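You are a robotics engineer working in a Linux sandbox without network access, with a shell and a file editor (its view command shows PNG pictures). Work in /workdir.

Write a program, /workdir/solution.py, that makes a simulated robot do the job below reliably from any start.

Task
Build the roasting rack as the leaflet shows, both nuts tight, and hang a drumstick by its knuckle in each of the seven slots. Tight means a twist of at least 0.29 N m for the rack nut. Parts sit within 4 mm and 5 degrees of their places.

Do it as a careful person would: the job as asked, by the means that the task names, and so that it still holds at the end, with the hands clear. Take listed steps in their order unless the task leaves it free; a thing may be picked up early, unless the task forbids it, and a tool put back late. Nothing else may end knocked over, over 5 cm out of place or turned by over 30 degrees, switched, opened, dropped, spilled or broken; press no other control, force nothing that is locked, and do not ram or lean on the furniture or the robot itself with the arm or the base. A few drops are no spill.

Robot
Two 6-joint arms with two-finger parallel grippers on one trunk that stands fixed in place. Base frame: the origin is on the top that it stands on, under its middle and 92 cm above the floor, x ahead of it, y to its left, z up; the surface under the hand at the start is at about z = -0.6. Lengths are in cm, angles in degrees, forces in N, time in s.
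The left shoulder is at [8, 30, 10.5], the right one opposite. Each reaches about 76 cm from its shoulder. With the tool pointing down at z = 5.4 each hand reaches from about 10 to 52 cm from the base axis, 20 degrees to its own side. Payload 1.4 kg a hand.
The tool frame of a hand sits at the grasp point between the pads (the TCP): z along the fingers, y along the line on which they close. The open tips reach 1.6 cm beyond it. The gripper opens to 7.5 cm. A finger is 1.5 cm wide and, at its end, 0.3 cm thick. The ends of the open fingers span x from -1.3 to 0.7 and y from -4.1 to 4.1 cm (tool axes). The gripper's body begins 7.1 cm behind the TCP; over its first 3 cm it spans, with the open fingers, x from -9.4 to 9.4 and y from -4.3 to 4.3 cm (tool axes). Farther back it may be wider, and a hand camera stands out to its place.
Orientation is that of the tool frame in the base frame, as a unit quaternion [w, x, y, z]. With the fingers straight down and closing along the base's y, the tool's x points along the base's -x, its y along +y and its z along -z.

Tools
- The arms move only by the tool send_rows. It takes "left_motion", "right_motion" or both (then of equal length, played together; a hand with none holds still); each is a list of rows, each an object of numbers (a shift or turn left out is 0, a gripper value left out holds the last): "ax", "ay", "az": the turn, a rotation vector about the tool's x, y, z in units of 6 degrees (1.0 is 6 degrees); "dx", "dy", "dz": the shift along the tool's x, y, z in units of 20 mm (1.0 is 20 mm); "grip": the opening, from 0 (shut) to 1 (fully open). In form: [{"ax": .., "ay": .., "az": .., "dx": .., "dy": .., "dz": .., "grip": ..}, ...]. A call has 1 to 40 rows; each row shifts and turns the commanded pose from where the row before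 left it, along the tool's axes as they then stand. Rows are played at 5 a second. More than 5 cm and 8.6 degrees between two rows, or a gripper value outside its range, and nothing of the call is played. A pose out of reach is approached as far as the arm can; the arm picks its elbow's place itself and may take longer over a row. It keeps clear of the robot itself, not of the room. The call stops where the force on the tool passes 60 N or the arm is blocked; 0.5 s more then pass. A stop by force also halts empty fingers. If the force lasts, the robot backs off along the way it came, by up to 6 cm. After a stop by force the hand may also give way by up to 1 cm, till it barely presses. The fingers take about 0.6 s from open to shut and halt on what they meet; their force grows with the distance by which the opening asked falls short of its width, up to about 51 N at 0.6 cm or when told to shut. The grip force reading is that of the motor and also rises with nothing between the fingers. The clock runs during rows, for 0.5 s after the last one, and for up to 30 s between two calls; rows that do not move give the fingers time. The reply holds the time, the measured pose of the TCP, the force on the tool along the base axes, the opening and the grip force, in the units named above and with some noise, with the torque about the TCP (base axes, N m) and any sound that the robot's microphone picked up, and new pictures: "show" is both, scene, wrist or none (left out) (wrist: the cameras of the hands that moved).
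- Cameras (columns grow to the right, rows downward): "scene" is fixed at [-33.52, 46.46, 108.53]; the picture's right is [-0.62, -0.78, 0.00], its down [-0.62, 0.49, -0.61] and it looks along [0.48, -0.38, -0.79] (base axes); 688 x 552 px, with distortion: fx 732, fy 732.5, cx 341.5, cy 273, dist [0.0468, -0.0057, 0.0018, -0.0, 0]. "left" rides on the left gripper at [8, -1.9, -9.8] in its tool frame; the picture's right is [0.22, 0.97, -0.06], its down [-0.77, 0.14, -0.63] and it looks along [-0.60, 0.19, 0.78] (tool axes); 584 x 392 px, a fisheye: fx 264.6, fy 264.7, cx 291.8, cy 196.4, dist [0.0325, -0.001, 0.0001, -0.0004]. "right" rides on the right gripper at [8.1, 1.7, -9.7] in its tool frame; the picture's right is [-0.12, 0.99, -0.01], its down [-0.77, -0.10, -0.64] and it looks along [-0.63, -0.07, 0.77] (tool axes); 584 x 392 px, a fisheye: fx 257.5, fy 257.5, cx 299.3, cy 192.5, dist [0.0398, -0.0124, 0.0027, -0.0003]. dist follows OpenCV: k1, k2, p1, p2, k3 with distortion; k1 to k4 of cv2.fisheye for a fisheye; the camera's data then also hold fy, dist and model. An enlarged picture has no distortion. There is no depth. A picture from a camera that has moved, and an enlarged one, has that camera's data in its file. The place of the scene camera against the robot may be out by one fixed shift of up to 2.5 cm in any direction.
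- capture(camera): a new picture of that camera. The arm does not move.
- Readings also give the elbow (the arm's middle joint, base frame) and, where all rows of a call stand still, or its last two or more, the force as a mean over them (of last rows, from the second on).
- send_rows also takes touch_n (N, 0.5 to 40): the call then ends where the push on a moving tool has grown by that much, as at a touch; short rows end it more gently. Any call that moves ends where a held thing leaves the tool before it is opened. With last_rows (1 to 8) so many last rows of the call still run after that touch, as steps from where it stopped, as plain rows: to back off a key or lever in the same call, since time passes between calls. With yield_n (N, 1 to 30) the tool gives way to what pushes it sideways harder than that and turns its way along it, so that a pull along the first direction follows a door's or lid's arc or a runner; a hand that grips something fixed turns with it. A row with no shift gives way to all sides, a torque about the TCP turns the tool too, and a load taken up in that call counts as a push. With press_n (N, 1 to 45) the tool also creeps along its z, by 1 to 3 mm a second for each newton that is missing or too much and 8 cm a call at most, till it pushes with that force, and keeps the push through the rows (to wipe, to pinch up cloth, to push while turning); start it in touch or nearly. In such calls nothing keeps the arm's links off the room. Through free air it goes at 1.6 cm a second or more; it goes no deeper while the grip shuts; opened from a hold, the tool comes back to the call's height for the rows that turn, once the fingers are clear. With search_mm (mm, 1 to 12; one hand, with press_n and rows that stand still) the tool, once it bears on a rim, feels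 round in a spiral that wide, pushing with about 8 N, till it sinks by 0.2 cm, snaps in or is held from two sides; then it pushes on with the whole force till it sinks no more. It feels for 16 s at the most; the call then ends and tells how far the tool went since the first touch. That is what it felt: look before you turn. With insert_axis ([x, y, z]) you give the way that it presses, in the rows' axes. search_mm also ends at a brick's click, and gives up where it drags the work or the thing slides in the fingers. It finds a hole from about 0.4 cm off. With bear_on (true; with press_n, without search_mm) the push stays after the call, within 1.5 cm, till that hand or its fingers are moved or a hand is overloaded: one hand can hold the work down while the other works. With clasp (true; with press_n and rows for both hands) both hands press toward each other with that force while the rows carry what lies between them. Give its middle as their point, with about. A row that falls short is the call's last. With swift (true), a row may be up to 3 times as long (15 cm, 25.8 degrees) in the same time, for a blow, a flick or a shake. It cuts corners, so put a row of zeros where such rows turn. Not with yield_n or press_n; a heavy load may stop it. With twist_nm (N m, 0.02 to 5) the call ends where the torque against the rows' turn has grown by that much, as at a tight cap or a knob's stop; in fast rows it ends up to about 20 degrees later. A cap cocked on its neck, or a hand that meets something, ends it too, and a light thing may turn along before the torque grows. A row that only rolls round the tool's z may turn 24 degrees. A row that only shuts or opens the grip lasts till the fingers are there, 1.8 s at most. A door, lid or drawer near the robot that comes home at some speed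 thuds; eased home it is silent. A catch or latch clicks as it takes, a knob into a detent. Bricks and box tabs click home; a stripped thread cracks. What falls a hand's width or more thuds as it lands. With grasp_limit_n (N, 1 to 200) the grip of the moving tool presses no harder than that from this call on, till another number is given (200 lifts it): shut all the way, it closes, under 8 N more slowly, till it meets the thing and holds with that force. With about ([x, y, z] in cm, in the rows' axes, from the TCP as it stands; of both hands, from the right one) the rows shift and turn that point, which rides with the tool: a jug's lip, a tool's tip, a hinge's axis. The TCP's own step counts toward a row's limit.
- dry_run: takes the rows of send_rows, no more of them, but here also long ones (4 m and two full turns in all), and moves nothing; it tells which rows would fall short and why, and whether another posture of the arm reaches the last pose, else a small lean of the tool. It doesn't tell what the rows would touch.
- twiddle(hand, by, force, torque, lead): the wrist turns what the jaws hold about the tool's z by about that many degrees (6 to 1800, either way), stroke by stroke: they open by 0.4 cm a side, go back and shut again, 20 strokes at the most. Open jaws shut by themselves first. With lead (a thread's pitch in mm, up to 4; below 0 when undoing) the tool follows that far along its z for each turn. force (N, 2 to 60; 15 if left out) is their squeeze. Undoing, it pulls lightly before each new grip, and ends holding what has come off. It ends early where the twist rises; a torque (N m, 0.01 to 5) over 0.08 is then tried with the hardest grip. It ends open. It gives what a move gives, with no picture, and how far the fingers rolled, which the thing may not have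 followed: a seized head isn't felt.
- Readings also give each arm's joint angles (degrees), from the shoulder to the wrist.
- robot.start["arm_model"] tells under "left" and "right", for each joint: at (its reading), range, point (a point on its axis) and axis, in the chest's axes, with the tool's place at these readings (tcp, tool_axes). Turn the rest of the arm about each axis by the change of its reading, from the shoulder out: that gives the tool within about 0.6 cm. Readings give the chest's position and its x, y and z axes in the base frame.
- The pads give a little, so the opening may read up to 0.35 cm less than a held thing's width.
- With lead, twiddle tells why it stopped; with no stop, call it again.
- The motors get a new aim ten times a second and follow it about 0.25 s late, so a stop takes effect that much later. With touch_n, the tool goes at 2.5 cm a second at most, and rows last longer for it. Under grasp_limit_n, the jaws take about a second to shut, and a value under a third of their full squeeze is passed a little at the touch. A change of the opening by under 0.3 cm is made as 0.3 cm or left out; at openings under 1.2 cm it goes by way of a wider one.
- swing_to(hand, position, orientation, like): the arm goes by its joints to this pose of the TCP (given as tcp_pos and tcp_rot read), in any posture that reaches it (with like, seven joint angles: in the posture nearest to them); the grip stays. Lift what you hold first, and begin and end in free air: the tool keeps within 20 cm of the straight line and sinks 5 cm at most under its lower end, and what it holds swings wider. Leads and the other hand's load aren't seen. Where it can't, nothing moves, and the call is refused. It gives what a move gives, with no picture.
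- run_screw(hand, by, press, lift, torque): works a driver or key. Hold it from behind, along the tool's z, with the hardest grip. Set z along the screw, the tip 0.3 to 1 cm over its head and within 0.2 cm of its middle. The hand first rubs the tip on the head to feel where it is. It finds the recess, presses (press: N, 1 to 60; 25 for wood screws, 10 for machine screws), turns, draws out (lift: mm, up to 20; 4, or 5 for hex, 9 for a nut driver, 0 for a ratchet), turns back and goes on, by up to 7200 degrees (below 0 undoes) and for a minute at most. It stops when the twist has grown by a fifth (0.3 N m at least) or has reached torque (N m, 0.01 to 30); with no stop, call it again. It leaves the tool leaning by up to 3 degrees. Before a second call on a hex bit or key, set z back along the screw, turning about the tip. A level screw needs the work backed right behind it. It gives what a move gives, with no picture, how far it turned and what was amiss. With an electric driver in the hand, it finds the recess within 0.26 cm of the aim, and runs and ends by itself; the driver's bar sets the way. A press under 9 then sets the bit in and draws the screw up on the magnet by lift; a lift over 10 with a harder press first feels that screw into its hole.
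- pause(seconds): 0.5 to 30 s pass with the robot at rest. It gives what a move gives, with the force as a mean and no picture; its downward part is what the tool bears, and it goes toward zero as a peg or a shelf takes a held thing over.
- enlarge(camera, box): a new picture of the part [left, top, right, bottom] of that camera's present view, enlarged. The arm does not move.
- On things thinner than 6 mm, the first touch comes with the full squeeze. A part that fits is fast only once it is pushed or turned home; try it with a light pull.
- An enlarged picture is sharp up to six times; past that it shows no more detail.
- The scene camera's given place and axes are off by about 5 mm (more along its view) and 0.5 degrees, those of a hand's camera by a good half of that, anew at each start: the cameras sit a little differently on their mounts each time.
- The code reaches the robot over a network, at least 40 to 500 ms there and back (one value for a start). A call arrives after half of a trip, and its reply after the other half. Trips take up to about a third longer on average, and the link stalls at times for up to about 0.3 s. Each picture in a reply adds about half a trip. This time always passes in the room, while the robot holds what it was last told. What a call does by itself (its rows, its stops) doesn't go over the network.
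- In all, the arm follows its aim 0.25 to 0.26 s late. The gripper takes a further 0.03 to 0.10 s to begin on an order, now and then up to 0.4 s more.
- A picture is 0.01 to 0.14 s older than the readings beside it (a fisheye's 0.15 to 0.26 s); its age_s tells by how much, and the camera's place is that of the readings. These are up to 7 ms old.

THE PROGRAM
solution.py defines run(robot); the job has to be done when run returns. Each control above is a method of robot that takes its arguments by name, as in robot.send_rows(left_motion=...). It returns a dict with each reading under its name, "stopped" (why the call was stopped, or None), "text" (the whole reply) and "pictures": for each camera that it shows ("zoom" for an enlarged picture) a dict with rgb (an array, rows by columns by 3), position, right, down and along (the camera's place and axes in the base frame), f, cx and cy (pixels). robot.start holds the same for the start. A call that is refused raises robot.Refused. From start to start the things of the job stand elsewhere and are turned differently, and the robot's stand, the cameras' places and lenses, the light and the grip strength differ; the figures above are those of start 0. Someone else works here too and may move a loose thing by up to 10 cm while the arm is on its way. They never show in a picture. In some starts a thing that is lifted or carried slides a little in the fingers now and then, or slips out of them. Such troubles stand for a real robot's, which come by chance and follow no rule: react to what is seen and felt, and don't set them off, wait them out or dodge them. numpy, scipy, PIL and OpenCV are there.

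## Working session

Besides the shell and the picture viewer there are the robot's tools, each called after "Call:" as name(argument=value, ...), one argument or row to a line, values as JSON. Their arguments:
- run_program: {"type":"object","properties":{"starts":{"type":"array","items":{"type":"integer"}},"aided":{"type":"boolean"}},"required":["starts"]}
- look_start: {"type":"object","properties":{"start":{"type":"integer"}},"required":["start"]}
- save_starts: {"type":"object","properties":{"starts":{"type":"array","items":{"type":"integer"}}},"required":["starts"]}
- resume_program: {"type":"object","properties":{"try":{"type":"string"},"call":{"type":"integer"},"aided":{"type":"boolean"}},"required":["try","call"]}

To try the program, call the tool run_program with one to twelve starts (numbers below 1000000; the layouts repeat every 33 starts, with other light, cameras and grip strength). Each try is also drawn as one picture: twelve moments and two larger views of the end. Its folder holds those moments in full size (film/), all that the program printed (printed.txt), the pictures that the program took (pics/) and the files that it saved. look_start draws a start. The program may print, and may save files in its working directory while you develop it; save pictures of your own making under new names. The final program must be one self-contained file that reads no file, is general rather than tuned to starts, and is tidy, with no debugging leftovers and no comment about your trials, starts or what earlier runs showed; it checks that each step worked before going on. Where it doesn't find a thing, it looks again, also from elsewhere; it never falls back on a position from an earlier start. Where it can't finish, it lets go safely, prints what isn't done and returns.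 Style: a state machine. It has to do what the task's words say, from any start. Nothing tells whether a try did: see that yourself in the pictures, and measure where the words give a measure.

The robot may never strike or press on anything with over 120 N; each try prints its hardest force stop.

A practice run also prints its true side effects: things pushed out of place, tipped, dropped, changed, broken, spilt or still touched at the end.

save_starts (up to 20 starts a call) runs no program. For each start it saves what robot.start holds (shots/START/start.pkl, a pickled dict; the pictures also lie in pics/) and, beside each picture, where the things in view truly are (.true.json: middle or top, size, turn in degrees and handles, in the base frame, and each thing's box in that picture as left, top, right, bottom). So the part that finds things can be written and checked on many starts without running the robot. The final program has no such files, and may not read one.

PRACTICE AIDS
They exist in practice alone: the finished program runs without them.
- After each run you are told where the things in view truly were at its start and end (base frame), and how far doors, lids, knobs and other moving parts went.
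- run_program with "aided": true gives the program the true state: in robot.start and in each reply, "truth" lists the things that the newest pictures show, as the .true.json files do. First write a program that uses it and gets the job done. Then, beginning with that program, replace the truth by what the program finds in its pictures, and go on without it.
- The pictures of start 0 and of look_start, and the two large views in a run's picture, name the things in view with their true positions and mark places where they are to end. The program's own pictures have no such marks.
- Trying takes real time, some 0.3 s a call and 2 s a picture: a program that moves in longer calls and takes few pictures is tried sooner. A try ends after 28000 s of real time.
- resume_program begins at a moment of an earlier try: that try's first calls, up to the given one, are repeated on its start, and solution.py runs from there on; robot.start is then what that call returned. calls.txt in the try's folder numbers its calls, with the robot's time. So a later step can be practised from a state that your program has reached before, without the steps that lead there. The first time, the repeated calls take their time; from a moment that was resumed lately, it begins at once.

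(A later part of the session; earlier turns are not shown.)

```bash
cd /workdir && cat src/job.py
```

```text
# ----------------------------------------------------------------- handling
SQUEEZE = {"post": 200, "rail": 200, "nut": 25, "drumstick": 2}
RAIL_TOP, STUD_TOP = SOCKET_FLOOR + POST_SHOULDER + RAIL_THICKNESS, SOCKET_FLOOR + POST_LENGTH
# How far a part may be from where it is thought to be: as it lies, in the fingers, and in the rack.
LYING = {"post": (0.25, 0.25, 0.02, 0.1, 0.1, 8), "rail": (0.25, 0.25, 0.03, 0.1, 0.1, 1), "nut": (0.25, 0.25, 0.02, 0, 0, 0),
         "drumstick": (0.25, 0.25, 0.05, 0.5, 0.5, 3)}
HELD = {"post": (0.06, 0.04, 0.06, 0.3, 0.7, 0.3), "rail": (0.1, 0.05, 0.1, 0.5, 2, 0.5), "nut": (0.08, 0.05, 0.08, 0.5, 2, 0.5),
        "drumstick": (0.15, 0.05, 0.15, 2, 7, 2), "knuckle": (0.06, 0.03, 0.06, 0.5, 1, 0.5)}
BUILT = {"tray": (0.2, 0.2, 0.01, 0, 0, 0.7), "post": (0.15, 0.15, 0.1, 0.5, 0.5, 1), "rail": (0.25, 0.25, 0.02, 0.4, 0.4, 1),
         "nut": (0.15, 0.15, 0.06, 0, 0, 0), "drumstick": (0.2, 0.2, 0.03, 1, 1, 0)}


class Lost(Trouble):
    def __init__(self, part):
        super().__init__(f"the {part.kind} is not where it was")
        self.part = part


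class Hands:
    """Looking at, taking and setting down parts."""

    def __init__(self, robot):
        self.calibration = Calibration(robot.start)
        self.arms = [Arm(robot, hand, self.calibration) for hand in SIDE]
        self.room = Room(self.arms)
        self.tray = self.rail = self.scale = None
        self.missing = []

    def holder(self):
        return next((arm for arm in self.arms if arm.load), None)

    def park(self, arm):
        if norm(arm.rest - arm.aim) > 1:
            arm.sweep(self.room.route(arm, arm.rest))

    def travel(self, arm, q):
        self.park(self.room.other(arm))
        arm.sweep(self.room.route(arm, q))

    def go_to(self, arm, target):
        self.travel(arm, arm.nearest(target[None])[0])

    def inspect(self, points, side, reach, margin):
        """A wide and an enlarged picture of some points, from about that side, by the hand that can take them best."""
        target = np.reshape(points, (-1, 3)).mean(0)
        choices = [c for arm in self.arms for c in self.room.viewpoints(arm, target, side, reach)]
        if not choices:
            return []
        _, arm, q = min(choices, key=lambda c: c[0])
        self.travel(arm, q)
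        return [arm.glance(), arm.look(points, margin)]

    def move_rack(self, change):
        for part in self.room.parts:
            if part.seat is not None:
                part.T = change @ part.T

    def track(self, part, views, spread, centre=None, outline=None):
        """Find a part anew near its place; with the tray or the fitted rail, the whole rack goes along."""
        frame = pose(p=part.corners().mean(0) if centre is None else centre)
        if part is self.rail:
            covers = [p.corners() for p in self.room.fitted("nut") + self.room.fitted("drumstick")]
            views = [view.without(covers) for view in views]
        fit = refit(OUTLINES[outline] if outline else part.outline(), views, part.T, part.scale, frame, spread)
        if fit.support < 0.6:
            raise Lost(part)
        if part.seat == 0:
            level = [pose(turn(Z, heading(T[:3, 0])), T[:3, 3] * (1, 1, 0)) for T in (fit.T, part.T)]
            self.move_rack(level[0] @ inv(level[1]))
        part.T = fit.T

    def grips(self, arm, part):
        return -0.35 < arm.opening - WIDTHS[part.kind] * self.scale < 0.3

    def check_hold(self, arm, views, outline=None):
        """Find the hand's load anew in its pictures, and rule out what it hides there; tells whether it shows well."""
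        part, tool, outline = arm.load, arm.tool(), outline or arm.load.kind
        frame = tool @ pose(p=0.7 * Z)
        if outline == "drumstick":
            swings = frame @ pose(turn(Y, range(-66, 67, 22))) @ inv(frame) @ dangle(tool, arm.grasped)
            fits = [Fit(OUTLINES[outline], views, T, self.scale, frame, HELD[outline]) for T in swings]
            fit = max(fits, key=lambda f: (f.merit - 0.2) * f.pieces)
            show(fit, fit.guess)
        else:
            guess = tool @ (arm.hold if outline == "knuckle" else arm.grasped)
            fit = refit(OUTLINES[outline], views, guess, self.scale, frame, HELD[outline], (5, 1, 5, 1, 5, 1))
        clear = fit.support > 0.45
        if not (self.grips(arm, part) and (clear or part.kind == "drumstick")):
            raise Trouble(f"the {part.kind} is not in the fingers as it should be")
        if clear or outline == "drumstick":
            arm.hold = inv(tool) @ fit.T
        part.T = tool @ arm.hold
        for view in views:
            view.hide(part.corners())
        return clear

    def seize(self, plan):
        """Look at the part from close by and take hold of it; the pads centre it and draw it square."""
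        arm, part, spread = plan.arm, plan.part, LYING[plan.part.kind]
        P('fetch', part.kind, part.T[:3, 3], arm.hand, float(plan.merit), 'z', (part.T @ plan.grasp)[:3, 2])
        arm.grip(SPANS[part.kind] * self.scale)
        self.go_to(arm, before(part, part.T @ plan.grasp))
        expected = part.points()
        self.track(part, [arm.look(part.corners(), 3)], spread)
        if norm(part.points() - expected).max() > 1.2:
            raise Trouble(f"the {part.kind} has moved")
        if part.kind == "rail":
            arm.slide(shifted(part.T @ plan.grasp, 1.7 * Z))
            self.track(part, [arm.glance()], spread)
            arm.creep(shifted(part.T @ plan.grasp, 1.7 * Z))
        elif norm(part.points() - expected).max() > 0.4:
            arm.slide(before(part, part.T @ plan.grasp))
        arm.slide(part.T @ plan.grasp, 0.7)
        arm.creep(part.T @ plan.grasp)
        P('miss', (inv(part.T @ plan.grasp) @ arm.tool())[:3, 3], arm.force, 'sag', arm.sag)
        arm.grip(0, SQUEEZE[part.kind])
        for _ in range(3):
            if part.kind == "drumstick" and arm.grip_force > 4.5:
                P('again', arm.grip_force)
                arm.grip(arm.opening + 0.8, 6)
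                arm.grip(0, SQUEEZE[part.kind])
        P('open', arm.opening - WIDTHS[part.kind] * self.scale, arm.grip_force)
        if not self.grips(arm, part):
            raise Trouble(f"the fingers have missed the {part.kind}")
        off = inv(arm.tool()) @ part.T @ plan.grasp
        arm.hold = arm.grasped = pose(turn(turn_of(off) * Y), off[:3, 3] * (1, 0, 1)) @ inv(plan.grasp)
        arm.load = part
        arm.lift = arm.tool()[None]

    def fetch(self, plan):
        """Take a part and lift it; a drumstick is raised about its thick end."""
        self.seize(plan)
        arm, part, rises = plan.arm, plan.part, np.outer(np.arange(0, 4.3, 0.6), Z)
        if part.kind == "drumstick":
            arc = np.linspace(min(math.asin(max(part.T[2, 2], 0)), 1.0), 1.05, 11)
            rises = 9 * (np.outer(np.cos(arc), unit(part.T[:3, 2] * (1, 1, 0))) + np.outer(np.sin(arc), Z))
            rises = np.vstack([rises, rises[-1] + np.outer(np.arange(1, 6), Z * self.scale)]) - rises[0]
        arm.lift = shifted(arm.tool(), rises)
        arm.follow(arm.lift[1:], give=60)

    def let_go(self, arm):
        """Take the push off, open the fingers and draw back."""
        part, gently = arm.load, arm.load.kind == "drumstick"
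        arm.send([arm.q])
        part.T = arm.tool() @ arm.hold
        arm.grip((3.6 if gently else SPANS[part.kind]) * self.scale, 5 if gently else 200)
        arm.load = None
        arm.slide(before(part, arm.tool()), 0.7, give=40)

    def put_back(self, arm):
        part = arm.load
        self.go_to(arm, arm.lift[-1])
        arm.follow(arm.lift[::-1], give=60)
        self.let_go(arm)
        self.lose(part)

    def lose(self, part):
        if part in self.room.parts:
            self.room.parts.remove(part)
            self.missing.append(part)
            part.seat, part.turns, part.twists = 0 if part is self.tray else None, 0, []

    def enter(self, arm, sight, points, press):
        """Press the load on a rim and feel round till it sinks; sight() looks and gives the pose in which they meet."""
        def aim(height):
            return shifted(rim_pose, height * Z) @ inv(arm.hold)

        def misses():
            return apply(arm.tool() @ arm.hold, points) - apply(rim_pose, points)

        for _ in range(4):
            rim_pose = sight()
            arm.slide(aim(0.6), 0.4)
            for _ in range(3):
                arm.creep(aim(0.4), apply(arm.hold, points), 0.06)
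                rim_pose = sight()
                P('above', misses().ravel(), 'sag', arm.sag)
                if norm(misses()[:, :2]).max() < 0.1:
                    break
            arm.slide(aim(-press), 0.2)
            P('below', misses().ravel(), arm.force)
            for radius in (0.25, 0.4, 0.55, 0.7):
                if misses()[:, 2].max() > -0.55 * press:
                    arm.circle(aim(-press), radius)
                    P('circled', misses().ravel(), arm.force)
            if misses()[:, 2].max() < -0.55 * press:
                return
            arm.grasped = shifted(arm.grasped, -max(misses()[:, 2].min() + 0.1, 0) * arm.tool()[2, :3])
            arm.slide(aim(2), 0.5, give=40)
        raise Trouble(f"the {arm.load.kind} does not go in")


# ------------------------------------------------------------------ the job
# Angles of the right arm from which its camera looks over the counter; the left arm mirrors them.
SURVEY = np.array([(3, -8, 82, 84, 0, 0), (22, -12, 84, 86, -25, 60), (8, -5, 79, 86, 20, -100), (20, -12, 88, 76, 0, 20),
                   (30, 0, 74, 86, -25, 110), (38, 5, 69, 86, 25, -50), (48, 15, 59, 76, -10, 30), (55, -5, 83, 82, -30, -20),
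                   (50, 12, 62, 86, 10, -112), (65, 12, 64, 86, -25, 85)], float)
COUNTS = {"rail": 1, "drumstick": 7, "post": 2, "nut": 2}
SINKING_PER_TURN, FREE_TURNS = 0.085, 4.5
MOST_TROUBLES, MOST_SEARCHES = 30, 6


class Job(Hands):
    """The state machine: each state is a method that returns the name of the next one."""

    def __init__(self, robot):
        super().__init__(robot)
        self.mirages, self.troubles = [], []
        self.part, self.checked, self.searches, self.refusal = None, False, 0, robot.Refused

    def run(self):
        state = "rise"
        while state:
            P('STATE', state); self.state = state; checkpoint(state, self)
            try:
                state = getattr(self, state)()
            except (Trouble, self.refusal) as trouble:
                print(f"{state}: {trouble}")
                P('TROUBLE', state, trouble)
                self.troubles.append(trouble)
                state = "recover" if len(self.troubles) < MOST_TROUBLES else "finish"

    # Finding the parts
    def rise(self):
        """Lift the hands to where their cameras can look over the counter."""
        shares = np.arange(1, 11) / 10
        self.arms[0].grip(1.1)
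        for arm in self.arms:
            T = arm.tool()
            pitches = turn(unit(np.cross(T[:3, 3] - foot(arm.hand), Z)), 35 * shares)
            arm.send(arm.nearest(pose(pitches @ T[:3, :3], T[:3, 3] + np.outer(shares, Z) * (25 - T[2, 3]))))
            arm.grip(1.1)
            arm.sweep([self.outlooks(arm)[0]])
        return "survey"

    @staticmethod
    def outlooks(arm):
        return SURVEY * np.where([1, 0, 0, 0, 1, 1], -SIDE[arm.hand], 1)

    def scan(self):
        views = []
        for arm in self.arms[::-1]:
            for q in self.outlooks(arm) + self.room.random.normal(0, 3 * min(self.searches, 2), SURVEY.shape) * (1, 0, 0, 0, 0, 0):
                arm.sweep([q])
                views.append(arm.picture(*WIDE))
            arm.sweep([self.outlooks(arm)[0]])
        return views

    def survey(self):
        """Calibrate the arms on the counter, and find the parts and the tall things around them."""
        views = self.calibration.learn(self.scan())
        self.views = views
        tray = max(find_tray(views), key=lambda f: f.merit, default=None)
        if tray is None or tray.support < 0.7:
            self.searches += 1
            return "survey" if self.searches < 3 else "finish"
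        self.scale, self.tray = tray.scale, Part("tray", tray.T, tray.scale)
        self.tray.seat = 0
        self.room.parts.append(self.tray)
        self.missing = [Part(kind, self.tray.at(0, 14, 0), self.scale) for kind, count in COUNTS.items() for _ in range(count)]
        self.rail = self.missing[0]
        for arm in self.arms:
            arm.rest[0] = SIDE[arm.hand] * np.clip(1.5 * (SIDE[arm.hand] * tray.T[1, 3] - 6), 0, 40)
        self.adopt(views, "rail")
        self.adopt(views, "drumstick")
        self.room.chart(views)
        self.room.fence()
        views += self.look_round(self.tray.at(0, 14, 6)[:3, 3], 32)
        self.adopt(views, "post")
        self.adopt(views, "nut")
        return "choose"

    def look_round(self, centre, reach):
        sides = turn(Z, self.room.random.uniform(0, 120) + np.arange(3) * 120) @ (0.6, 0, 1)
        return [view for side in sides for view in self.inspect(centre, side, reach, 17)]

    def adopt(self, views, kind, fallen=False):
        """Give the missing parts of a kind the best of the free places at which the views show one."""
        def credit(fit):
            return fit.merit - 0.1 * sum(norm(fit.T[:3, 3] - place) < 1.5 for place in self.mirages)

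        wanted = [p for p in self.missing if p.kind == kind]
        if kind == "tray":
            fits = [f for f in find_tray(views) if abs(f.scale / self.scale - 1) < 0.015 and norm((f.T - self.tray.T)[:3, 3]) < 12]
        else:
            fits = find(views, kind, self.scale, COUNTS[kind] + 5, fallen)
        for fit in sorted(fits, key=credit, reverse=True):
            P('cand', kind, fit.T[:3, 3], fit.T[:3, 2], float(fit.merit), fit.support)
            if wanted and fit.support > 0.55 and credit(fit) > 0.25 and (kind == "tray" or self.room.overlap(wanted[0], fit.T) < 0.45):
                part = wanted.pop(0)
                if kind == "tray":
                    self.move_rack(fit.T @ inv(part.T))
                part.T = fit.T
                self.missing.remove(part)
                self.room.parts.append(part)
                P('adopt', kind, fit.T[:3, 3], fit.T[:3, 2], float(fit.merit), fit.support)
        self.room.fence()

    def search(self):
        """Look for a missing part: where it was last, then at ever other places round the tray."""
        part, self.searches = self.missing[0], self.searches + 1
        if self.searches > MOST_SEARCHES:
            return "finish"
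        places = [self.tray.at(*spot, 0) for spot in ((22, 6), (-22, 6), (0, 14), (0, -8))]
        places = [part.T, *sorted(places, key=lambda T: norm((T - part.T)[:2, 3])), part.T]
        self.adopt(self.look_round(places[self.searches - 1][:3, 3] * (1, 1, 0) + 3 * Z, 32), part.kind, True)
        if part not in self.missing:
            self.searches = 0
        return "choose"

    def choose(self):
        """The leaflet's next step."""
< truncated lines 315-441 >
... 0.5) @ inv(arm.hold), 0.3)
        P('home', (apply(arm.tool() @ arm.hold, holes) - apply(tray.at(0, 0, RAIL_TOP), holes)).ravel(), arm.force)
        self.let_go(arm)
        rail.T = tray.at(0, 0, RAIL_TOP)
        self.track(rail, [arm.look(rail.points())], (0.2, 0.2, 0.1, 1, 1, 1))
        P('rail', (inv(tray.T) @ rail.T)[:3, 3] / self.scale, turn_of(inv(tray.T) @ rail.T))
        if norm(apply(rail.T, holes) - apply(tray.at(0, 0, RAIL_TOP), holes)).max() > 0.7:
            raise Trouble("the rail is not on both studs")
        rail.seat, rail.T = 0, tray.at(0, 0, RAIL_TOP)
        return "choose"

    def fit_nut(self):
        loose = self.candidates("nut")
        begun = [(arm, nut) for arm in self.arms for nut in self.room.fitted("nut") if not nut.tight()]
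        x = begun[0][1].seat if begun else self.free_seats("nut", (SOCKET_X, -SOCKET_X))[0]
        arm, nut, (grasp, high, low) = self.take(plan_nut(self.room, arm, nut, self.rail.at(x, 0, 0), lean)
                                                 for arm, nut in begun or loose for lean in range(5, 36, 5))
        P('stroke', high, low, grasp[0, 2])
        high, low = heading(self.rail.T[:3, 0]) + (high, low)
        if arm.load:
            self.start_nut(arm, next(p for p in self.room.all("post") if p.seat == x), high, low)
        else:
            arm.grip(SPANS["nut"] * self.scale)
            self.go_to(arm, before(nut, self.round_nut(nut, low) @ grasp))
            self.track(nut, [arm.glance(), arm.look(nut.points(), 3)], BUILT["nut"])
            arm.slide(self.round_nut(nut, low) @ grasp, 0.7)
        self.screw(arm, nut, grasp, high, low)
        arm.grip(SPANS["nut"] * self.scale)
        arm.slide(before(nut, arm.tool()), give=40)
        return "check"

    def start_nut(self, arm, post, high, low):
        """Measure the stud from two sides, set the nut on it and give it a first turn."""
        nut, views = arm.load, []
        arm.hold = arm.grasped = arm.grasped @ pose(turn(Z, heading(inv(arm.grasped)[:3, 1]) - 90))

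        def on_stud(yaw, height=0.0):
            return pose(turn(Z, yaw), post.at(0, 0, POST_LENGTH)[:3, 3] + height * Z)

        def look():
            views.extend([arm.glance(), arm.look(on_stud(0, 1.2)[:3, 3], 3.2)])
            self.check_hold(arm, views[-2:])

        def sight():
            look()
            if nut.T[2, 3] > on_stud(0, 1.2)[2, 3]:
                self.track(post, views[-1:], (0.15, 0.15, 0.01, 0, 0, 0), outline="stud")
            return on_stud(high)

        for yaw in (max(high - 90, low), high):
            self.go_to(arm, on_stud(yaw, 1.9) @ inv(arm.hold))
            look()
        self.track(self.rail, views, BUILT["rail"], on_stud(0)[:3, 3])
        post.T = self.rail.at(post.seat, 0, SOCKET_FLOOR - RAIL_TOP)
        self.track(post, views[1::2], (0.12, 0.12, 0.05, 0, 0, 0), outline="stud")
        self.enter(arm, sight, [(0, 0, 0)], 0.8)
        arm.follow(on_stud(np.linspace(high, low, 20), -0.9) @ inv(arm.hold))
        nut.seat, nut.T, nut.turns, arm.load = post.seat, on_stud(0, -0.6), (high - low) / 360, None

    def round_nut(self, nut, yaw, press=0.0):
        """Frames on a fitted nut's axis, a little above the rail."""
        return pose(turn(Z, yaw), (*nut.T[:2, 3], self.rail.at(nut.seat, 0, 0.4)[2, 3] - press))

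    def screw(self, arm, nut, grasp, high, low):
        """Run a nut down stroke by stroke: lightly and fast at first, then with a firm grip, feeling the twist."""
        yaws = np.linspace(high, low, 2 + int((high - low) / 15))
        for _ in range(int(12 * 360 / (high - low))):
            arm.grip(SPANS["nut"] * self.scale)
            arm.follow(self.round_nut(nut, yaws[-2::-1]) @ grasp, swift=True)
            nut.T[2, 3] = self.rail.at(nut.seat, 0, max(0.6 - SINKING_PER_TURN * nut.turns, 0))[2, 3]
            self.track(nut, [arm.glance(), arm.look(nut.points(), 3)], BUILT["nut"])
            arm.creep(self.round_nut(nut, high) @ grasp, within=0.12)
            firm = nut.turns > FREE_TURNS * self.scale
            arm.grip(0, 200 if firm else 12)
            if not self.grips(arm, nut):
                raise Trouble("the fingers have missed the nut")
            nut.turns += (high - low) / 360
            if firm:
                self.wrench(arm, nut, grasp, high, low)
            else:
                arm.follow(self.round_nut(nut, yaws[1:], 0.4) @ grasp, swift=True)
                arm.idle_twists.append(arm.torque[2])
                P('fast', arm.opening, arm.force, arm.torque)
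            if nut.tight():
                return
        raise Trouble("the nut does not get tight")

    def wrench(self, arm, nut, grasp, yaw, low):
        """One firm stroke that bears down on the rack; it ends where the twist is enough or grows no more."""
        twists, press = [0.0, 0.0], 2 + 0.7 * min(len(nut.twists), 2)
        arm.slide(self.round_nut(nut, yaw, press) @ grasp, 0.5)
        while yaw > low:
            yaw = max(yaw - np.interp(twists[-1], (0.05, 0.1, 0.3), (24, 10, 3)), low)
            arm.follow([self.round_nut(nut, yaw, press) @ grasp] * 2, swift=True)
            twists.append(arm.torque[2] - np.median(arm.idle_twists[-30:]))
            if max(twists) < 0.06:
                arm.idle_twists.append(arm.torque[2])
            steady = np.convolve(twists, (0.5, 0.5), "valid")
            if steady[-1] > TWIST_AIM or steady.max() > 0.2 and steady[-3:].max() < steady[:-3].max(initial=0) + 0.02:
                break
        P('wrench', float(nut.turns), np.array(twists[2:]), float(np.median(arm.idle_twists[-30:])), arm.opening, arm.force)
        nut.twists += [steady.max()] * int(steady.max() > 0.2)
        arm.send([arm.q])

    # Hanging the drumsticks
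    def hang_drumstick(self):
        rail, slots, arm = self.rail, self.free_seats("drumstick", SLOTS), self.holder()
        if arm:
            slot = max((s for s in slots if s[1] == slots[0][1]), key=lambda s: hanging_ways(self.room, arm, rail, s)[2].max())
        else:
            arm, _, slot = self.take(plan_drumsticks(self.room, rail, slots))
        tool, views = self.bring_upright(arm, slot)
        self.track(rail, views, BUILT["rail"], knuckle_spot(rail, slot, 0, 0))
        arm.slide(self.over_slot(arm, tool, slot, *HANGING_WAY[1]), 0.7)
        self.track(rail, self.sight_drumstick(arm, slot, "knuckle")[0], BUILT["rail"], knuckle_spot(rail, slot, 0, 0))
        arm.creep(self.over_slot(arm, tool, slot, *HANGING_WAY[1]))
        lowest = max(-0.05 - lowest_tip(inv(rail.T) @ self.over_slot(arm, tool, slot, 0, 0)), 0) / self.scale
        arm.slide(self.over_slot(arm, tool, slot, 0, min(lowest + 0.7, HANGING_WAY[1][1])), 0.4)
        self.set_down_knuckle(arm, tool, slot, lowest)
        return "choose"

    def bring_upright(self, arm, slot):
        """Bring the drumstick, hanging straight, before its slot. Where it sticks at a slant that the hand cannot
        make up for, the hand leans so far that the drumstick's weight turns it between the pads."""
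        lag = 0
        for _ in range(9):
            views, clear = self.sight_drumstick(arm, slot, "drumstick")
            straight = lean_of(arm.hold[:3, 2])
            slant = abs(straight - lean_of(arm.tool()[2, :3]))
            if clear and slant < 3.5 and norm((self.over_slot(arm, arm.tool(), slot, *HANGING_WAY[0]) - arm.tool())[:3, 3]) < 1.5:
                return leaning(heading(arm.tool()[:3, 1]) - 90, straight, np.zeros(3), 0.0), views
            lag = max(lag, slant)
            yaw, lean, merit = hanging_ways(self.room, arm, self.rail, slot)
            k = np.argmax(merit - abs(lean - straight) / 150 - 0.35 * (abs(lean - straight) > 3) + self.room.whim(arm.load, len(merit)) / 3)
            P('upright', float(straight), 'slant', float(slant), 'way', float(yaw[k]), lean[k], float(merit[k]), arm.grip_force)
            if abs(lean[k] - straight) > 3:
                self.lean_over(arm, lean[k] + math.copysign(lag, lean[k] - straight))
                lag = 0
            else:
                arm.squeeze = 5
                self.go_to(arm, self.over_slot(arm, leaning(yaw[k], straight, np.zeros(3), 0.0), slot, *HANGING_WAY[0]))
        raise Trouble("the drumstick does not hang straight")

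    def lean_over(self, arm, lean):
        """Go to the nearest pose in free air in which the hand leans so far."""
        tool, aside = arm.tool(), self.room.random.normal(0, 1, (1500, 4)) * self.room.random.uniform(0, 1, (1500, 1))
        q, _ = self.room.roomy(arm, leaning(heading(tool[:3, 1]) - 90 + 120 * aside[:, 3], lean, tool[:3, 3] + 18 * aside[:, :3], TIP))
        if not len(q):
            raise Trouble("there is no room to lean the hand")
        self.travel(arm, q[effort(q, arm.aim).argmin()])

    def over_slot(self, arm, tool, slot, out, up):
        """The pose, turned like this tool, that puts the held knuckle so far out of its slot and above the rail.
        It allows for the knuckle's slipping toward the camera's side as the fingers open."""
        spot = knuckle_spot(self.rail, slot, out - 0.2 * slot[1] * tool[:3, 0] @ self.rail.T[:3, 1], up)
        return shifted(tool, spot - apply(tool @ arm.hold, KNUCKLE_MIDDLE * self.scale * Z))

    def sight_drumstick(self, arm, slot, outline):
        views = [arm.glance(), arm.look((arm.tool() @ arm.hold)[:3, 3] - Z, 4)]
        clear = self.check_hold(arm, views, outline)
        P('held', arm.opening, 'axis', arm.load.T[:3, 2], apply(arm.hold, KNUCKLE_MIDDLE * self.scale * Z), 'at', apply(inv(self.rail.T), arm.load.T[:3, 3]) / self.scale - (slot[0], 0, 0))
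        return views, clear

    def set_down_knuckle(self, arm, tool, slot, up):
        part, target = arm.load, self.over_slot(arm, tool, slot, 0, up)
        arm.slide(target, 0.3)
        arm.creep(target, within=0.15, tries=2)
        self.sight_drumstick(arm, slot, "knuckle")
        if norm((self.over_slot(arm, arm.tool(), slot, 0, up) - arm.tool())[:3, 3] * (1, 1, 0.6)) > 0.5:
            arm.slide(self.over_slot(arm, tool, slot, *HANGING_WAY[0]), 0.5)
            raise Trouble("the drumstick does not go into its slot")
        part.seat = slot
        self.let_go(arm)
        part.T = self.place_of(part)
        self.track(part, [arm.look(part.T[:3, 3], 4)], BUILT["drumstick"])
        P('hung', slot, apply(inv(self.rail.T), part.T[:3, 3]) / self.scale - (slot[0], 0, 0))

    def place_of(self, drumstick):
        return self.rail.at(drumstick.seat[0], drumstick.seat[1] * HANGING_PLACE, 0)

    def askew(self):
        """The hanging drumsticks that have crept toward their slots' mouths."""
        return [p for p in self.room.fitted("drumstick") if (inv(self.place_of(p)) @ p.T)[1, 3] * p.seat[1] > 0.32 + 0.05 * p.failures]

    def reseat_drumstick(self):
        part, plans = self.askew()[0], []
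        for arm in self.arms:
            yaw, lean, merit = hanging_ways(self.room, arm, self.rail, part.seat, [part])
            k = (merit + self.room.whim(part, len(merit))).argmax()
            pick = leaning(yaw[k], lean[k], part.at(0, 0, KNUCKLE_MIDDLE)[:3, 3], tip_depth(0.45, lean[k]))
            plans.append(Plan(merit[k], arm, part, inv(part.T) @ pick, part.seat))
        arm, _, slot = self.take(plans)
        self.seize(plans[self.arms.index(arm)])
        part.seat, part.failures = None, part.failures + 1
        self.set_down_knuckle(arm, arm.tool(), slot, 0.05)
        return "choose"

    # Checking, recovering and ending
    def check(self):
        """Look over the rack from several sides, and find each of its topmost parts anew."""
        topped = self.rail.seat is not None
        base, height = (self.rail, RAIL_TOP) if topped else (self.tray, RAIL_TOP / 2)
        views = [view for x in (-9, 9) for side in (-0.6 * X, 0.2 * X)
                 for view in self.inspect(self.tray.at(x, 0, height)[:3, 3], Z + side, 22, 9)]
        try:
            self.track(base, views, BUILT[base.kind])
        except Lost:
            self.lose(self.tray if self.room.fitted("nut") else base)
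            return "choose"
        for part in self.room.fitted("nut") + self.room.fitted("drumstick") if topped else self.room.fitted("post"):
            try:
                self.track(part, best_views(views, part.corners()), np.maximum(BUILT[part.kind], (0, 0, 0.2, 0, 0, 0)))
            except Lost:
                self.lose(part)
            P('seen', part.kind, part.seat, (inv(base.T) @ part.T)[:3, 3] / self.scale)
            if part.kind == "post" and part.T[2, 3] > SOCKET_FLOOR + 0.3:
                part.seat = None
            if part.tight() and (inv(base.T) @ part.T)[2, 3] > 0.3:
                part.twists = []
                raise Trouble("a nut is stuck above the rail")
        self.checked = True
        return "choose"

    def recover(self):
        """Note what is lost, open empty hands, draw up from what they are close to, and put back what will not go in."""
        if self.tray is None:
            return "survey" if len(self.troubles) < 3 else "finish"
        lost = getattr(self.troubles[-1], "part", None)
        if lost and lost.seat is None:
            self.mirages.append(lost.T[:3, 3])
            self.lose(lost)
        if self.part:
            self.part.failures += 1
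        for arm in self.arms:
            if arm.load:
                arm.wait(4)
                if not self.grips(arm, arm.load):
                    arm.load.T = arm.tool()
                    self.lose(arm.load)
                    arm.load = None
            if not arm.load and arm.span == 0:
                arm.grip(min(arm.opening + 1.6, FULL_OPENING))
            if self.room.clearance(arm, arm.q[None]) < 2 and not (arm.load and arm.load.kind == "drumstick"):
                with contextlib.suppress(Trouble):
                    arm.slide(shifted(arm.tool(), 4 * Z), 0.7, give=60)
        if self.holder() and self.holder().load.failures % 3 == 2:
            self.put_back(self.holder())
        elif self.part and self.part.seat is None and self.part.failures % 3 == 2:
            self.lose(self.part)
        return "check" if lost and lost.seat is not None else "choose"

    def finish(self):
        """Set down what is still held, take the hands clear and tell what isn't done."""
        for arm in self.arms:
            with contextlib.suppress(Trouble):
                if arm.load:
                    self.put_back(arm)
                if self.tray:
                    self.park(arm)
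        placed = collections.Counter(p.kind for p in self.room.parts if p.seat is not None and (p.kind != "nut" or p.tight()))
        left = [f"{count - placed[kind]} of {count} {kind}(s)" for kind, count in COUNTS.items() if placed[kind] < count]
        left += ["the last check"] * (not left and (not self.checked or bool(self.missing or self.askew())))
        print("Not done: " + ", ".join(left) if left else "Done: the rack is built and loaded.")


def run(robot):
    Job(robot).run()
```

```bash
cd /workdir && sed -n 312,445p src/job.py
```

```text
    def choose(self):
        """The leaflet's next step."""
        if self.missing:
            return "search"
        if self.room.loose("post"):
            return "stand_post"
        if self.room.loose("rail"):
            return "lay_rail"
        if not all(nut.tight() for nut in self.room.all("nut")):
            return "fit_nut"
        if self.room.loose("drumstick"):
            return "hang_drumstick"
        if not self.checked:
            return "check"
        return "reseat_drumstick" if self.askew() else "finish"

    def candidates(self, kind):
        """The arms and parts among which to choose: just the one that is held, if there is one."""
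        if self.holder() and self.holder().load.kind != kind:
            self.put_back(self.holder())
        if self.holder():
            return [(self.holder(), self.holder().load)]
        return [(arm, part) for arm in self.arms for part in self.room.loose(kind)]

    def free_seats(self, kind, seats):
        return [seat for seat in seats if seat not in [p.seat for p in self.room.all(kind)]]

    def take(self, plans):
        """Settle on the best of these plans and get its part into the hand, unless it is in the rack."""
        plan = max(plans, key=lambda p: p.merit)
        self.part, self.checked = plan.part, False
        if plan.merit < HOPELESS:
            self.mirages.append(plan.part.T[:3, 3])
            raise Trouble(f"no hand can move the {plan.part.kind}")
        if not plan.arm.load and plan.part.seat is None:
            self.fetch(plan)
        return plan.arm, plan.part, plan.goal

    def shift(self, part, stops, worth):
        """Carry a loose part to one of these poses, from which it can be taken better."""
        if not len(stops):
            raise Trouble(f"there is no room to turn the {part.kind}")
        arm, _, stop = self.take(plan_carry(self.room, arm, part, stops, 4, worth=worth) for arm in self.arms)
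        P('shift', stops[stop][:3, 3], stops[stop][:3, 2])
        self.go_to(arm, shifted(stops[stop], 4 * Z) @ inv(arm.hold))
        self.check_hold(arm, [arm.glance()])
        arm.slide(shifted(stops[stop], -0.3 * Z) @ inv(arm.hold), 0.5)
        self.let_go(arm)
        if part is self.rail:
            self.track(part, [arm.glance()], (0.25, 0.25, 0.1, 1, 1, 1))
        else:
            self.lose(part)

    def turn_round(self, part, stops, goals, merit):
        """Shift a part to a stop from which its goals can be reached with more than this merit; tells whether there is one."""
        stops = stops[[self.room.room_for(part, T, [self.tray] * (part is self.rail)) > 0.7 for T in stops]]
        onward = np.array([max(plan_carry(self.room, arm, part, goals, 4, T).merit for arm in self.arms) for T in stops])
        better = onward > max(merit + 0.2, HOPELESS)
        stops, worth = stops[better], np.minimum(onward[better], 0.5) - 0.03 * norm((stops[better] - self.tray.T)[:, :2, 3])
        if not len(stops) or max(plan_carry(self.room, arm, part, stops, 4).merit for arm in self.arms) < max(merit, HOPELESS):
            return False
        self.shift(part, stops, worth)
        return True

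    # Building the rack
    def stand_post(self):
        tray, depth = self.tray, SOCKET_TOP - SOCKET_FLOOR
        xs, yaws = combinations(self.free_seats("post", (-SOCKET_X, SOCKET_X)), range(0, 360, 90))
        seats = pose(turn(Z, yaws), (np.outer(xs, X) + SOCKET_FLOOR * Z) * self.scale)
        plan = max((plan_carry(self.room, arm, post, tray.T @ seats, 5) for arm, post in self.candidates("post")), key=lambda p: p.merit)
        if plan.merit < -0.3 and not self.holder():
            middle, turns = plan.part.points().mean(0), turn(Z, range(0, 360, 30))
            places = middle, tray.T[:3, 3] + (middle[2] - underside(plan.part, plan.part.T) + TRAY_FLOOR) * Z
            stops = np.concatenate([pose(turns, place) @ shifted(plan.part.T, -middle) for place in places])
            if self.turn_round(plan.part, stops, tray.T @ seats, plan.merit):
                return "choose"
        arm, post, seat = self.take([plan])

        def over_floor(height):
            return shifted(tray.T @ seats[seat], height * self.scale * Z)

        def short():
            return (arm.tool() @ arm.hold - over_floor(0))[2, 3]

        def sight():
            mouth = over_floor(depth)[:3, 3]
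            views = [arm.glance(), arm.look([mouth, (arm.tool() @ arm.hold)[:3, 3]], 2.5)]
            self.check_hold(arm, views)
            self.track(tray, views, BUILT["tray"], mouth)
            return over_floor(depth)

        self.go_to(arm, over_floor(depth + 2.5) @ inv(arm.hold))
        self.enter(arm, sight, [(0, 0, 0)], 1.1)
        arm.slide(over_floor(-1.1) @ inv(arm.hold), 0.4)
        if short() > 0.3:
            arm.circle(over_floor(short() - 1.3) @ inv(arm.hold), 0.3)
            arm.slide(over_floor(-1.1) @ inv(arm.hold), 0.4)
        P('home', (inv(over_floor(0)) @ arm.tool() @ arm.hold)[:3, 3], arm.force)
        left = short()
        if left > depth / 2:
            raise Trouble("the post does not go home")
        post.seat = xs[seat]
        self.let_go(arm)
        post.T = over_floor(0)
        self.track(post, [arm.look(post.points())], BUILT["post"], post.T[:3, 3])
        return "check" if left > 0.35 else "choose"

    def lay_rail(self):
        """Lay the rail on the studs with its four slots to the front, if need be by way of a rest across the tray."""
        tray, holes = self.tray, np.outer((-SOCKET_X, SOCKET_X), X * self.scale)
        goals = tray.at(0, 0, RAIL_TOP)[None]
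        plan = max((plan_carry(self.room, arm, rail, goals, 3.5) for arm, rail in self.candidates("rail")), key=lambda p: p.merit)
        P('rail merit', float(plan.merit))
        if plan.merit < 0.1 and not self.holder():
            yaw, x, along = combinations([*range(45, 136, 15), *range(-135, -44, 15)], (-3, 0, 3), (-3, 0, 3))
            stops = tray.at(0, 0, TRAY_RIM + RAIL_THICKNESS) @ pose(turn(Z, yaw), np.outer(x, X)) @ pose(p=np.outer(along, X))
            if self.turn_round(self.rail, stops, goals, plan.merit):
                return "choose"
        arm, rail, _ = self.take([plan])

        def sight():
            views = [arm.glance(), arm.look(apply(arm.tool() @ arm.hold, holes), 3)]
            self.check_hold(arm, views)
            self.track(tray, views, BUILT["tray"], outline="frame")
            return tray.at(0, 0, STUD_TOP + RAIL_THICKNESS)

        self.go_to(arm, tray.at(0, 0, STUD_TOP + 2.3) @ inv(arm.hold))
        self.enter(arm, sight, holes, 0.9)
        arm.slide(tray.at(0, 0, RAIL_TOP - 0.5) @ inv(arm.hold), 0.3)
        P('home', (apply(arm.tool() @ arm.hold, holes) - apply(tray.at(0, 0, RAIL_TOP), holes)).ravel(), arm.force)
        self.let_go(arm)
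        rail.T = tray.at(0, 0, RAIL_TOP)
        self.track(rail, [arm.look(rail.points())], (0.2, 0.2, 0.1, 1, 1, 1))
```

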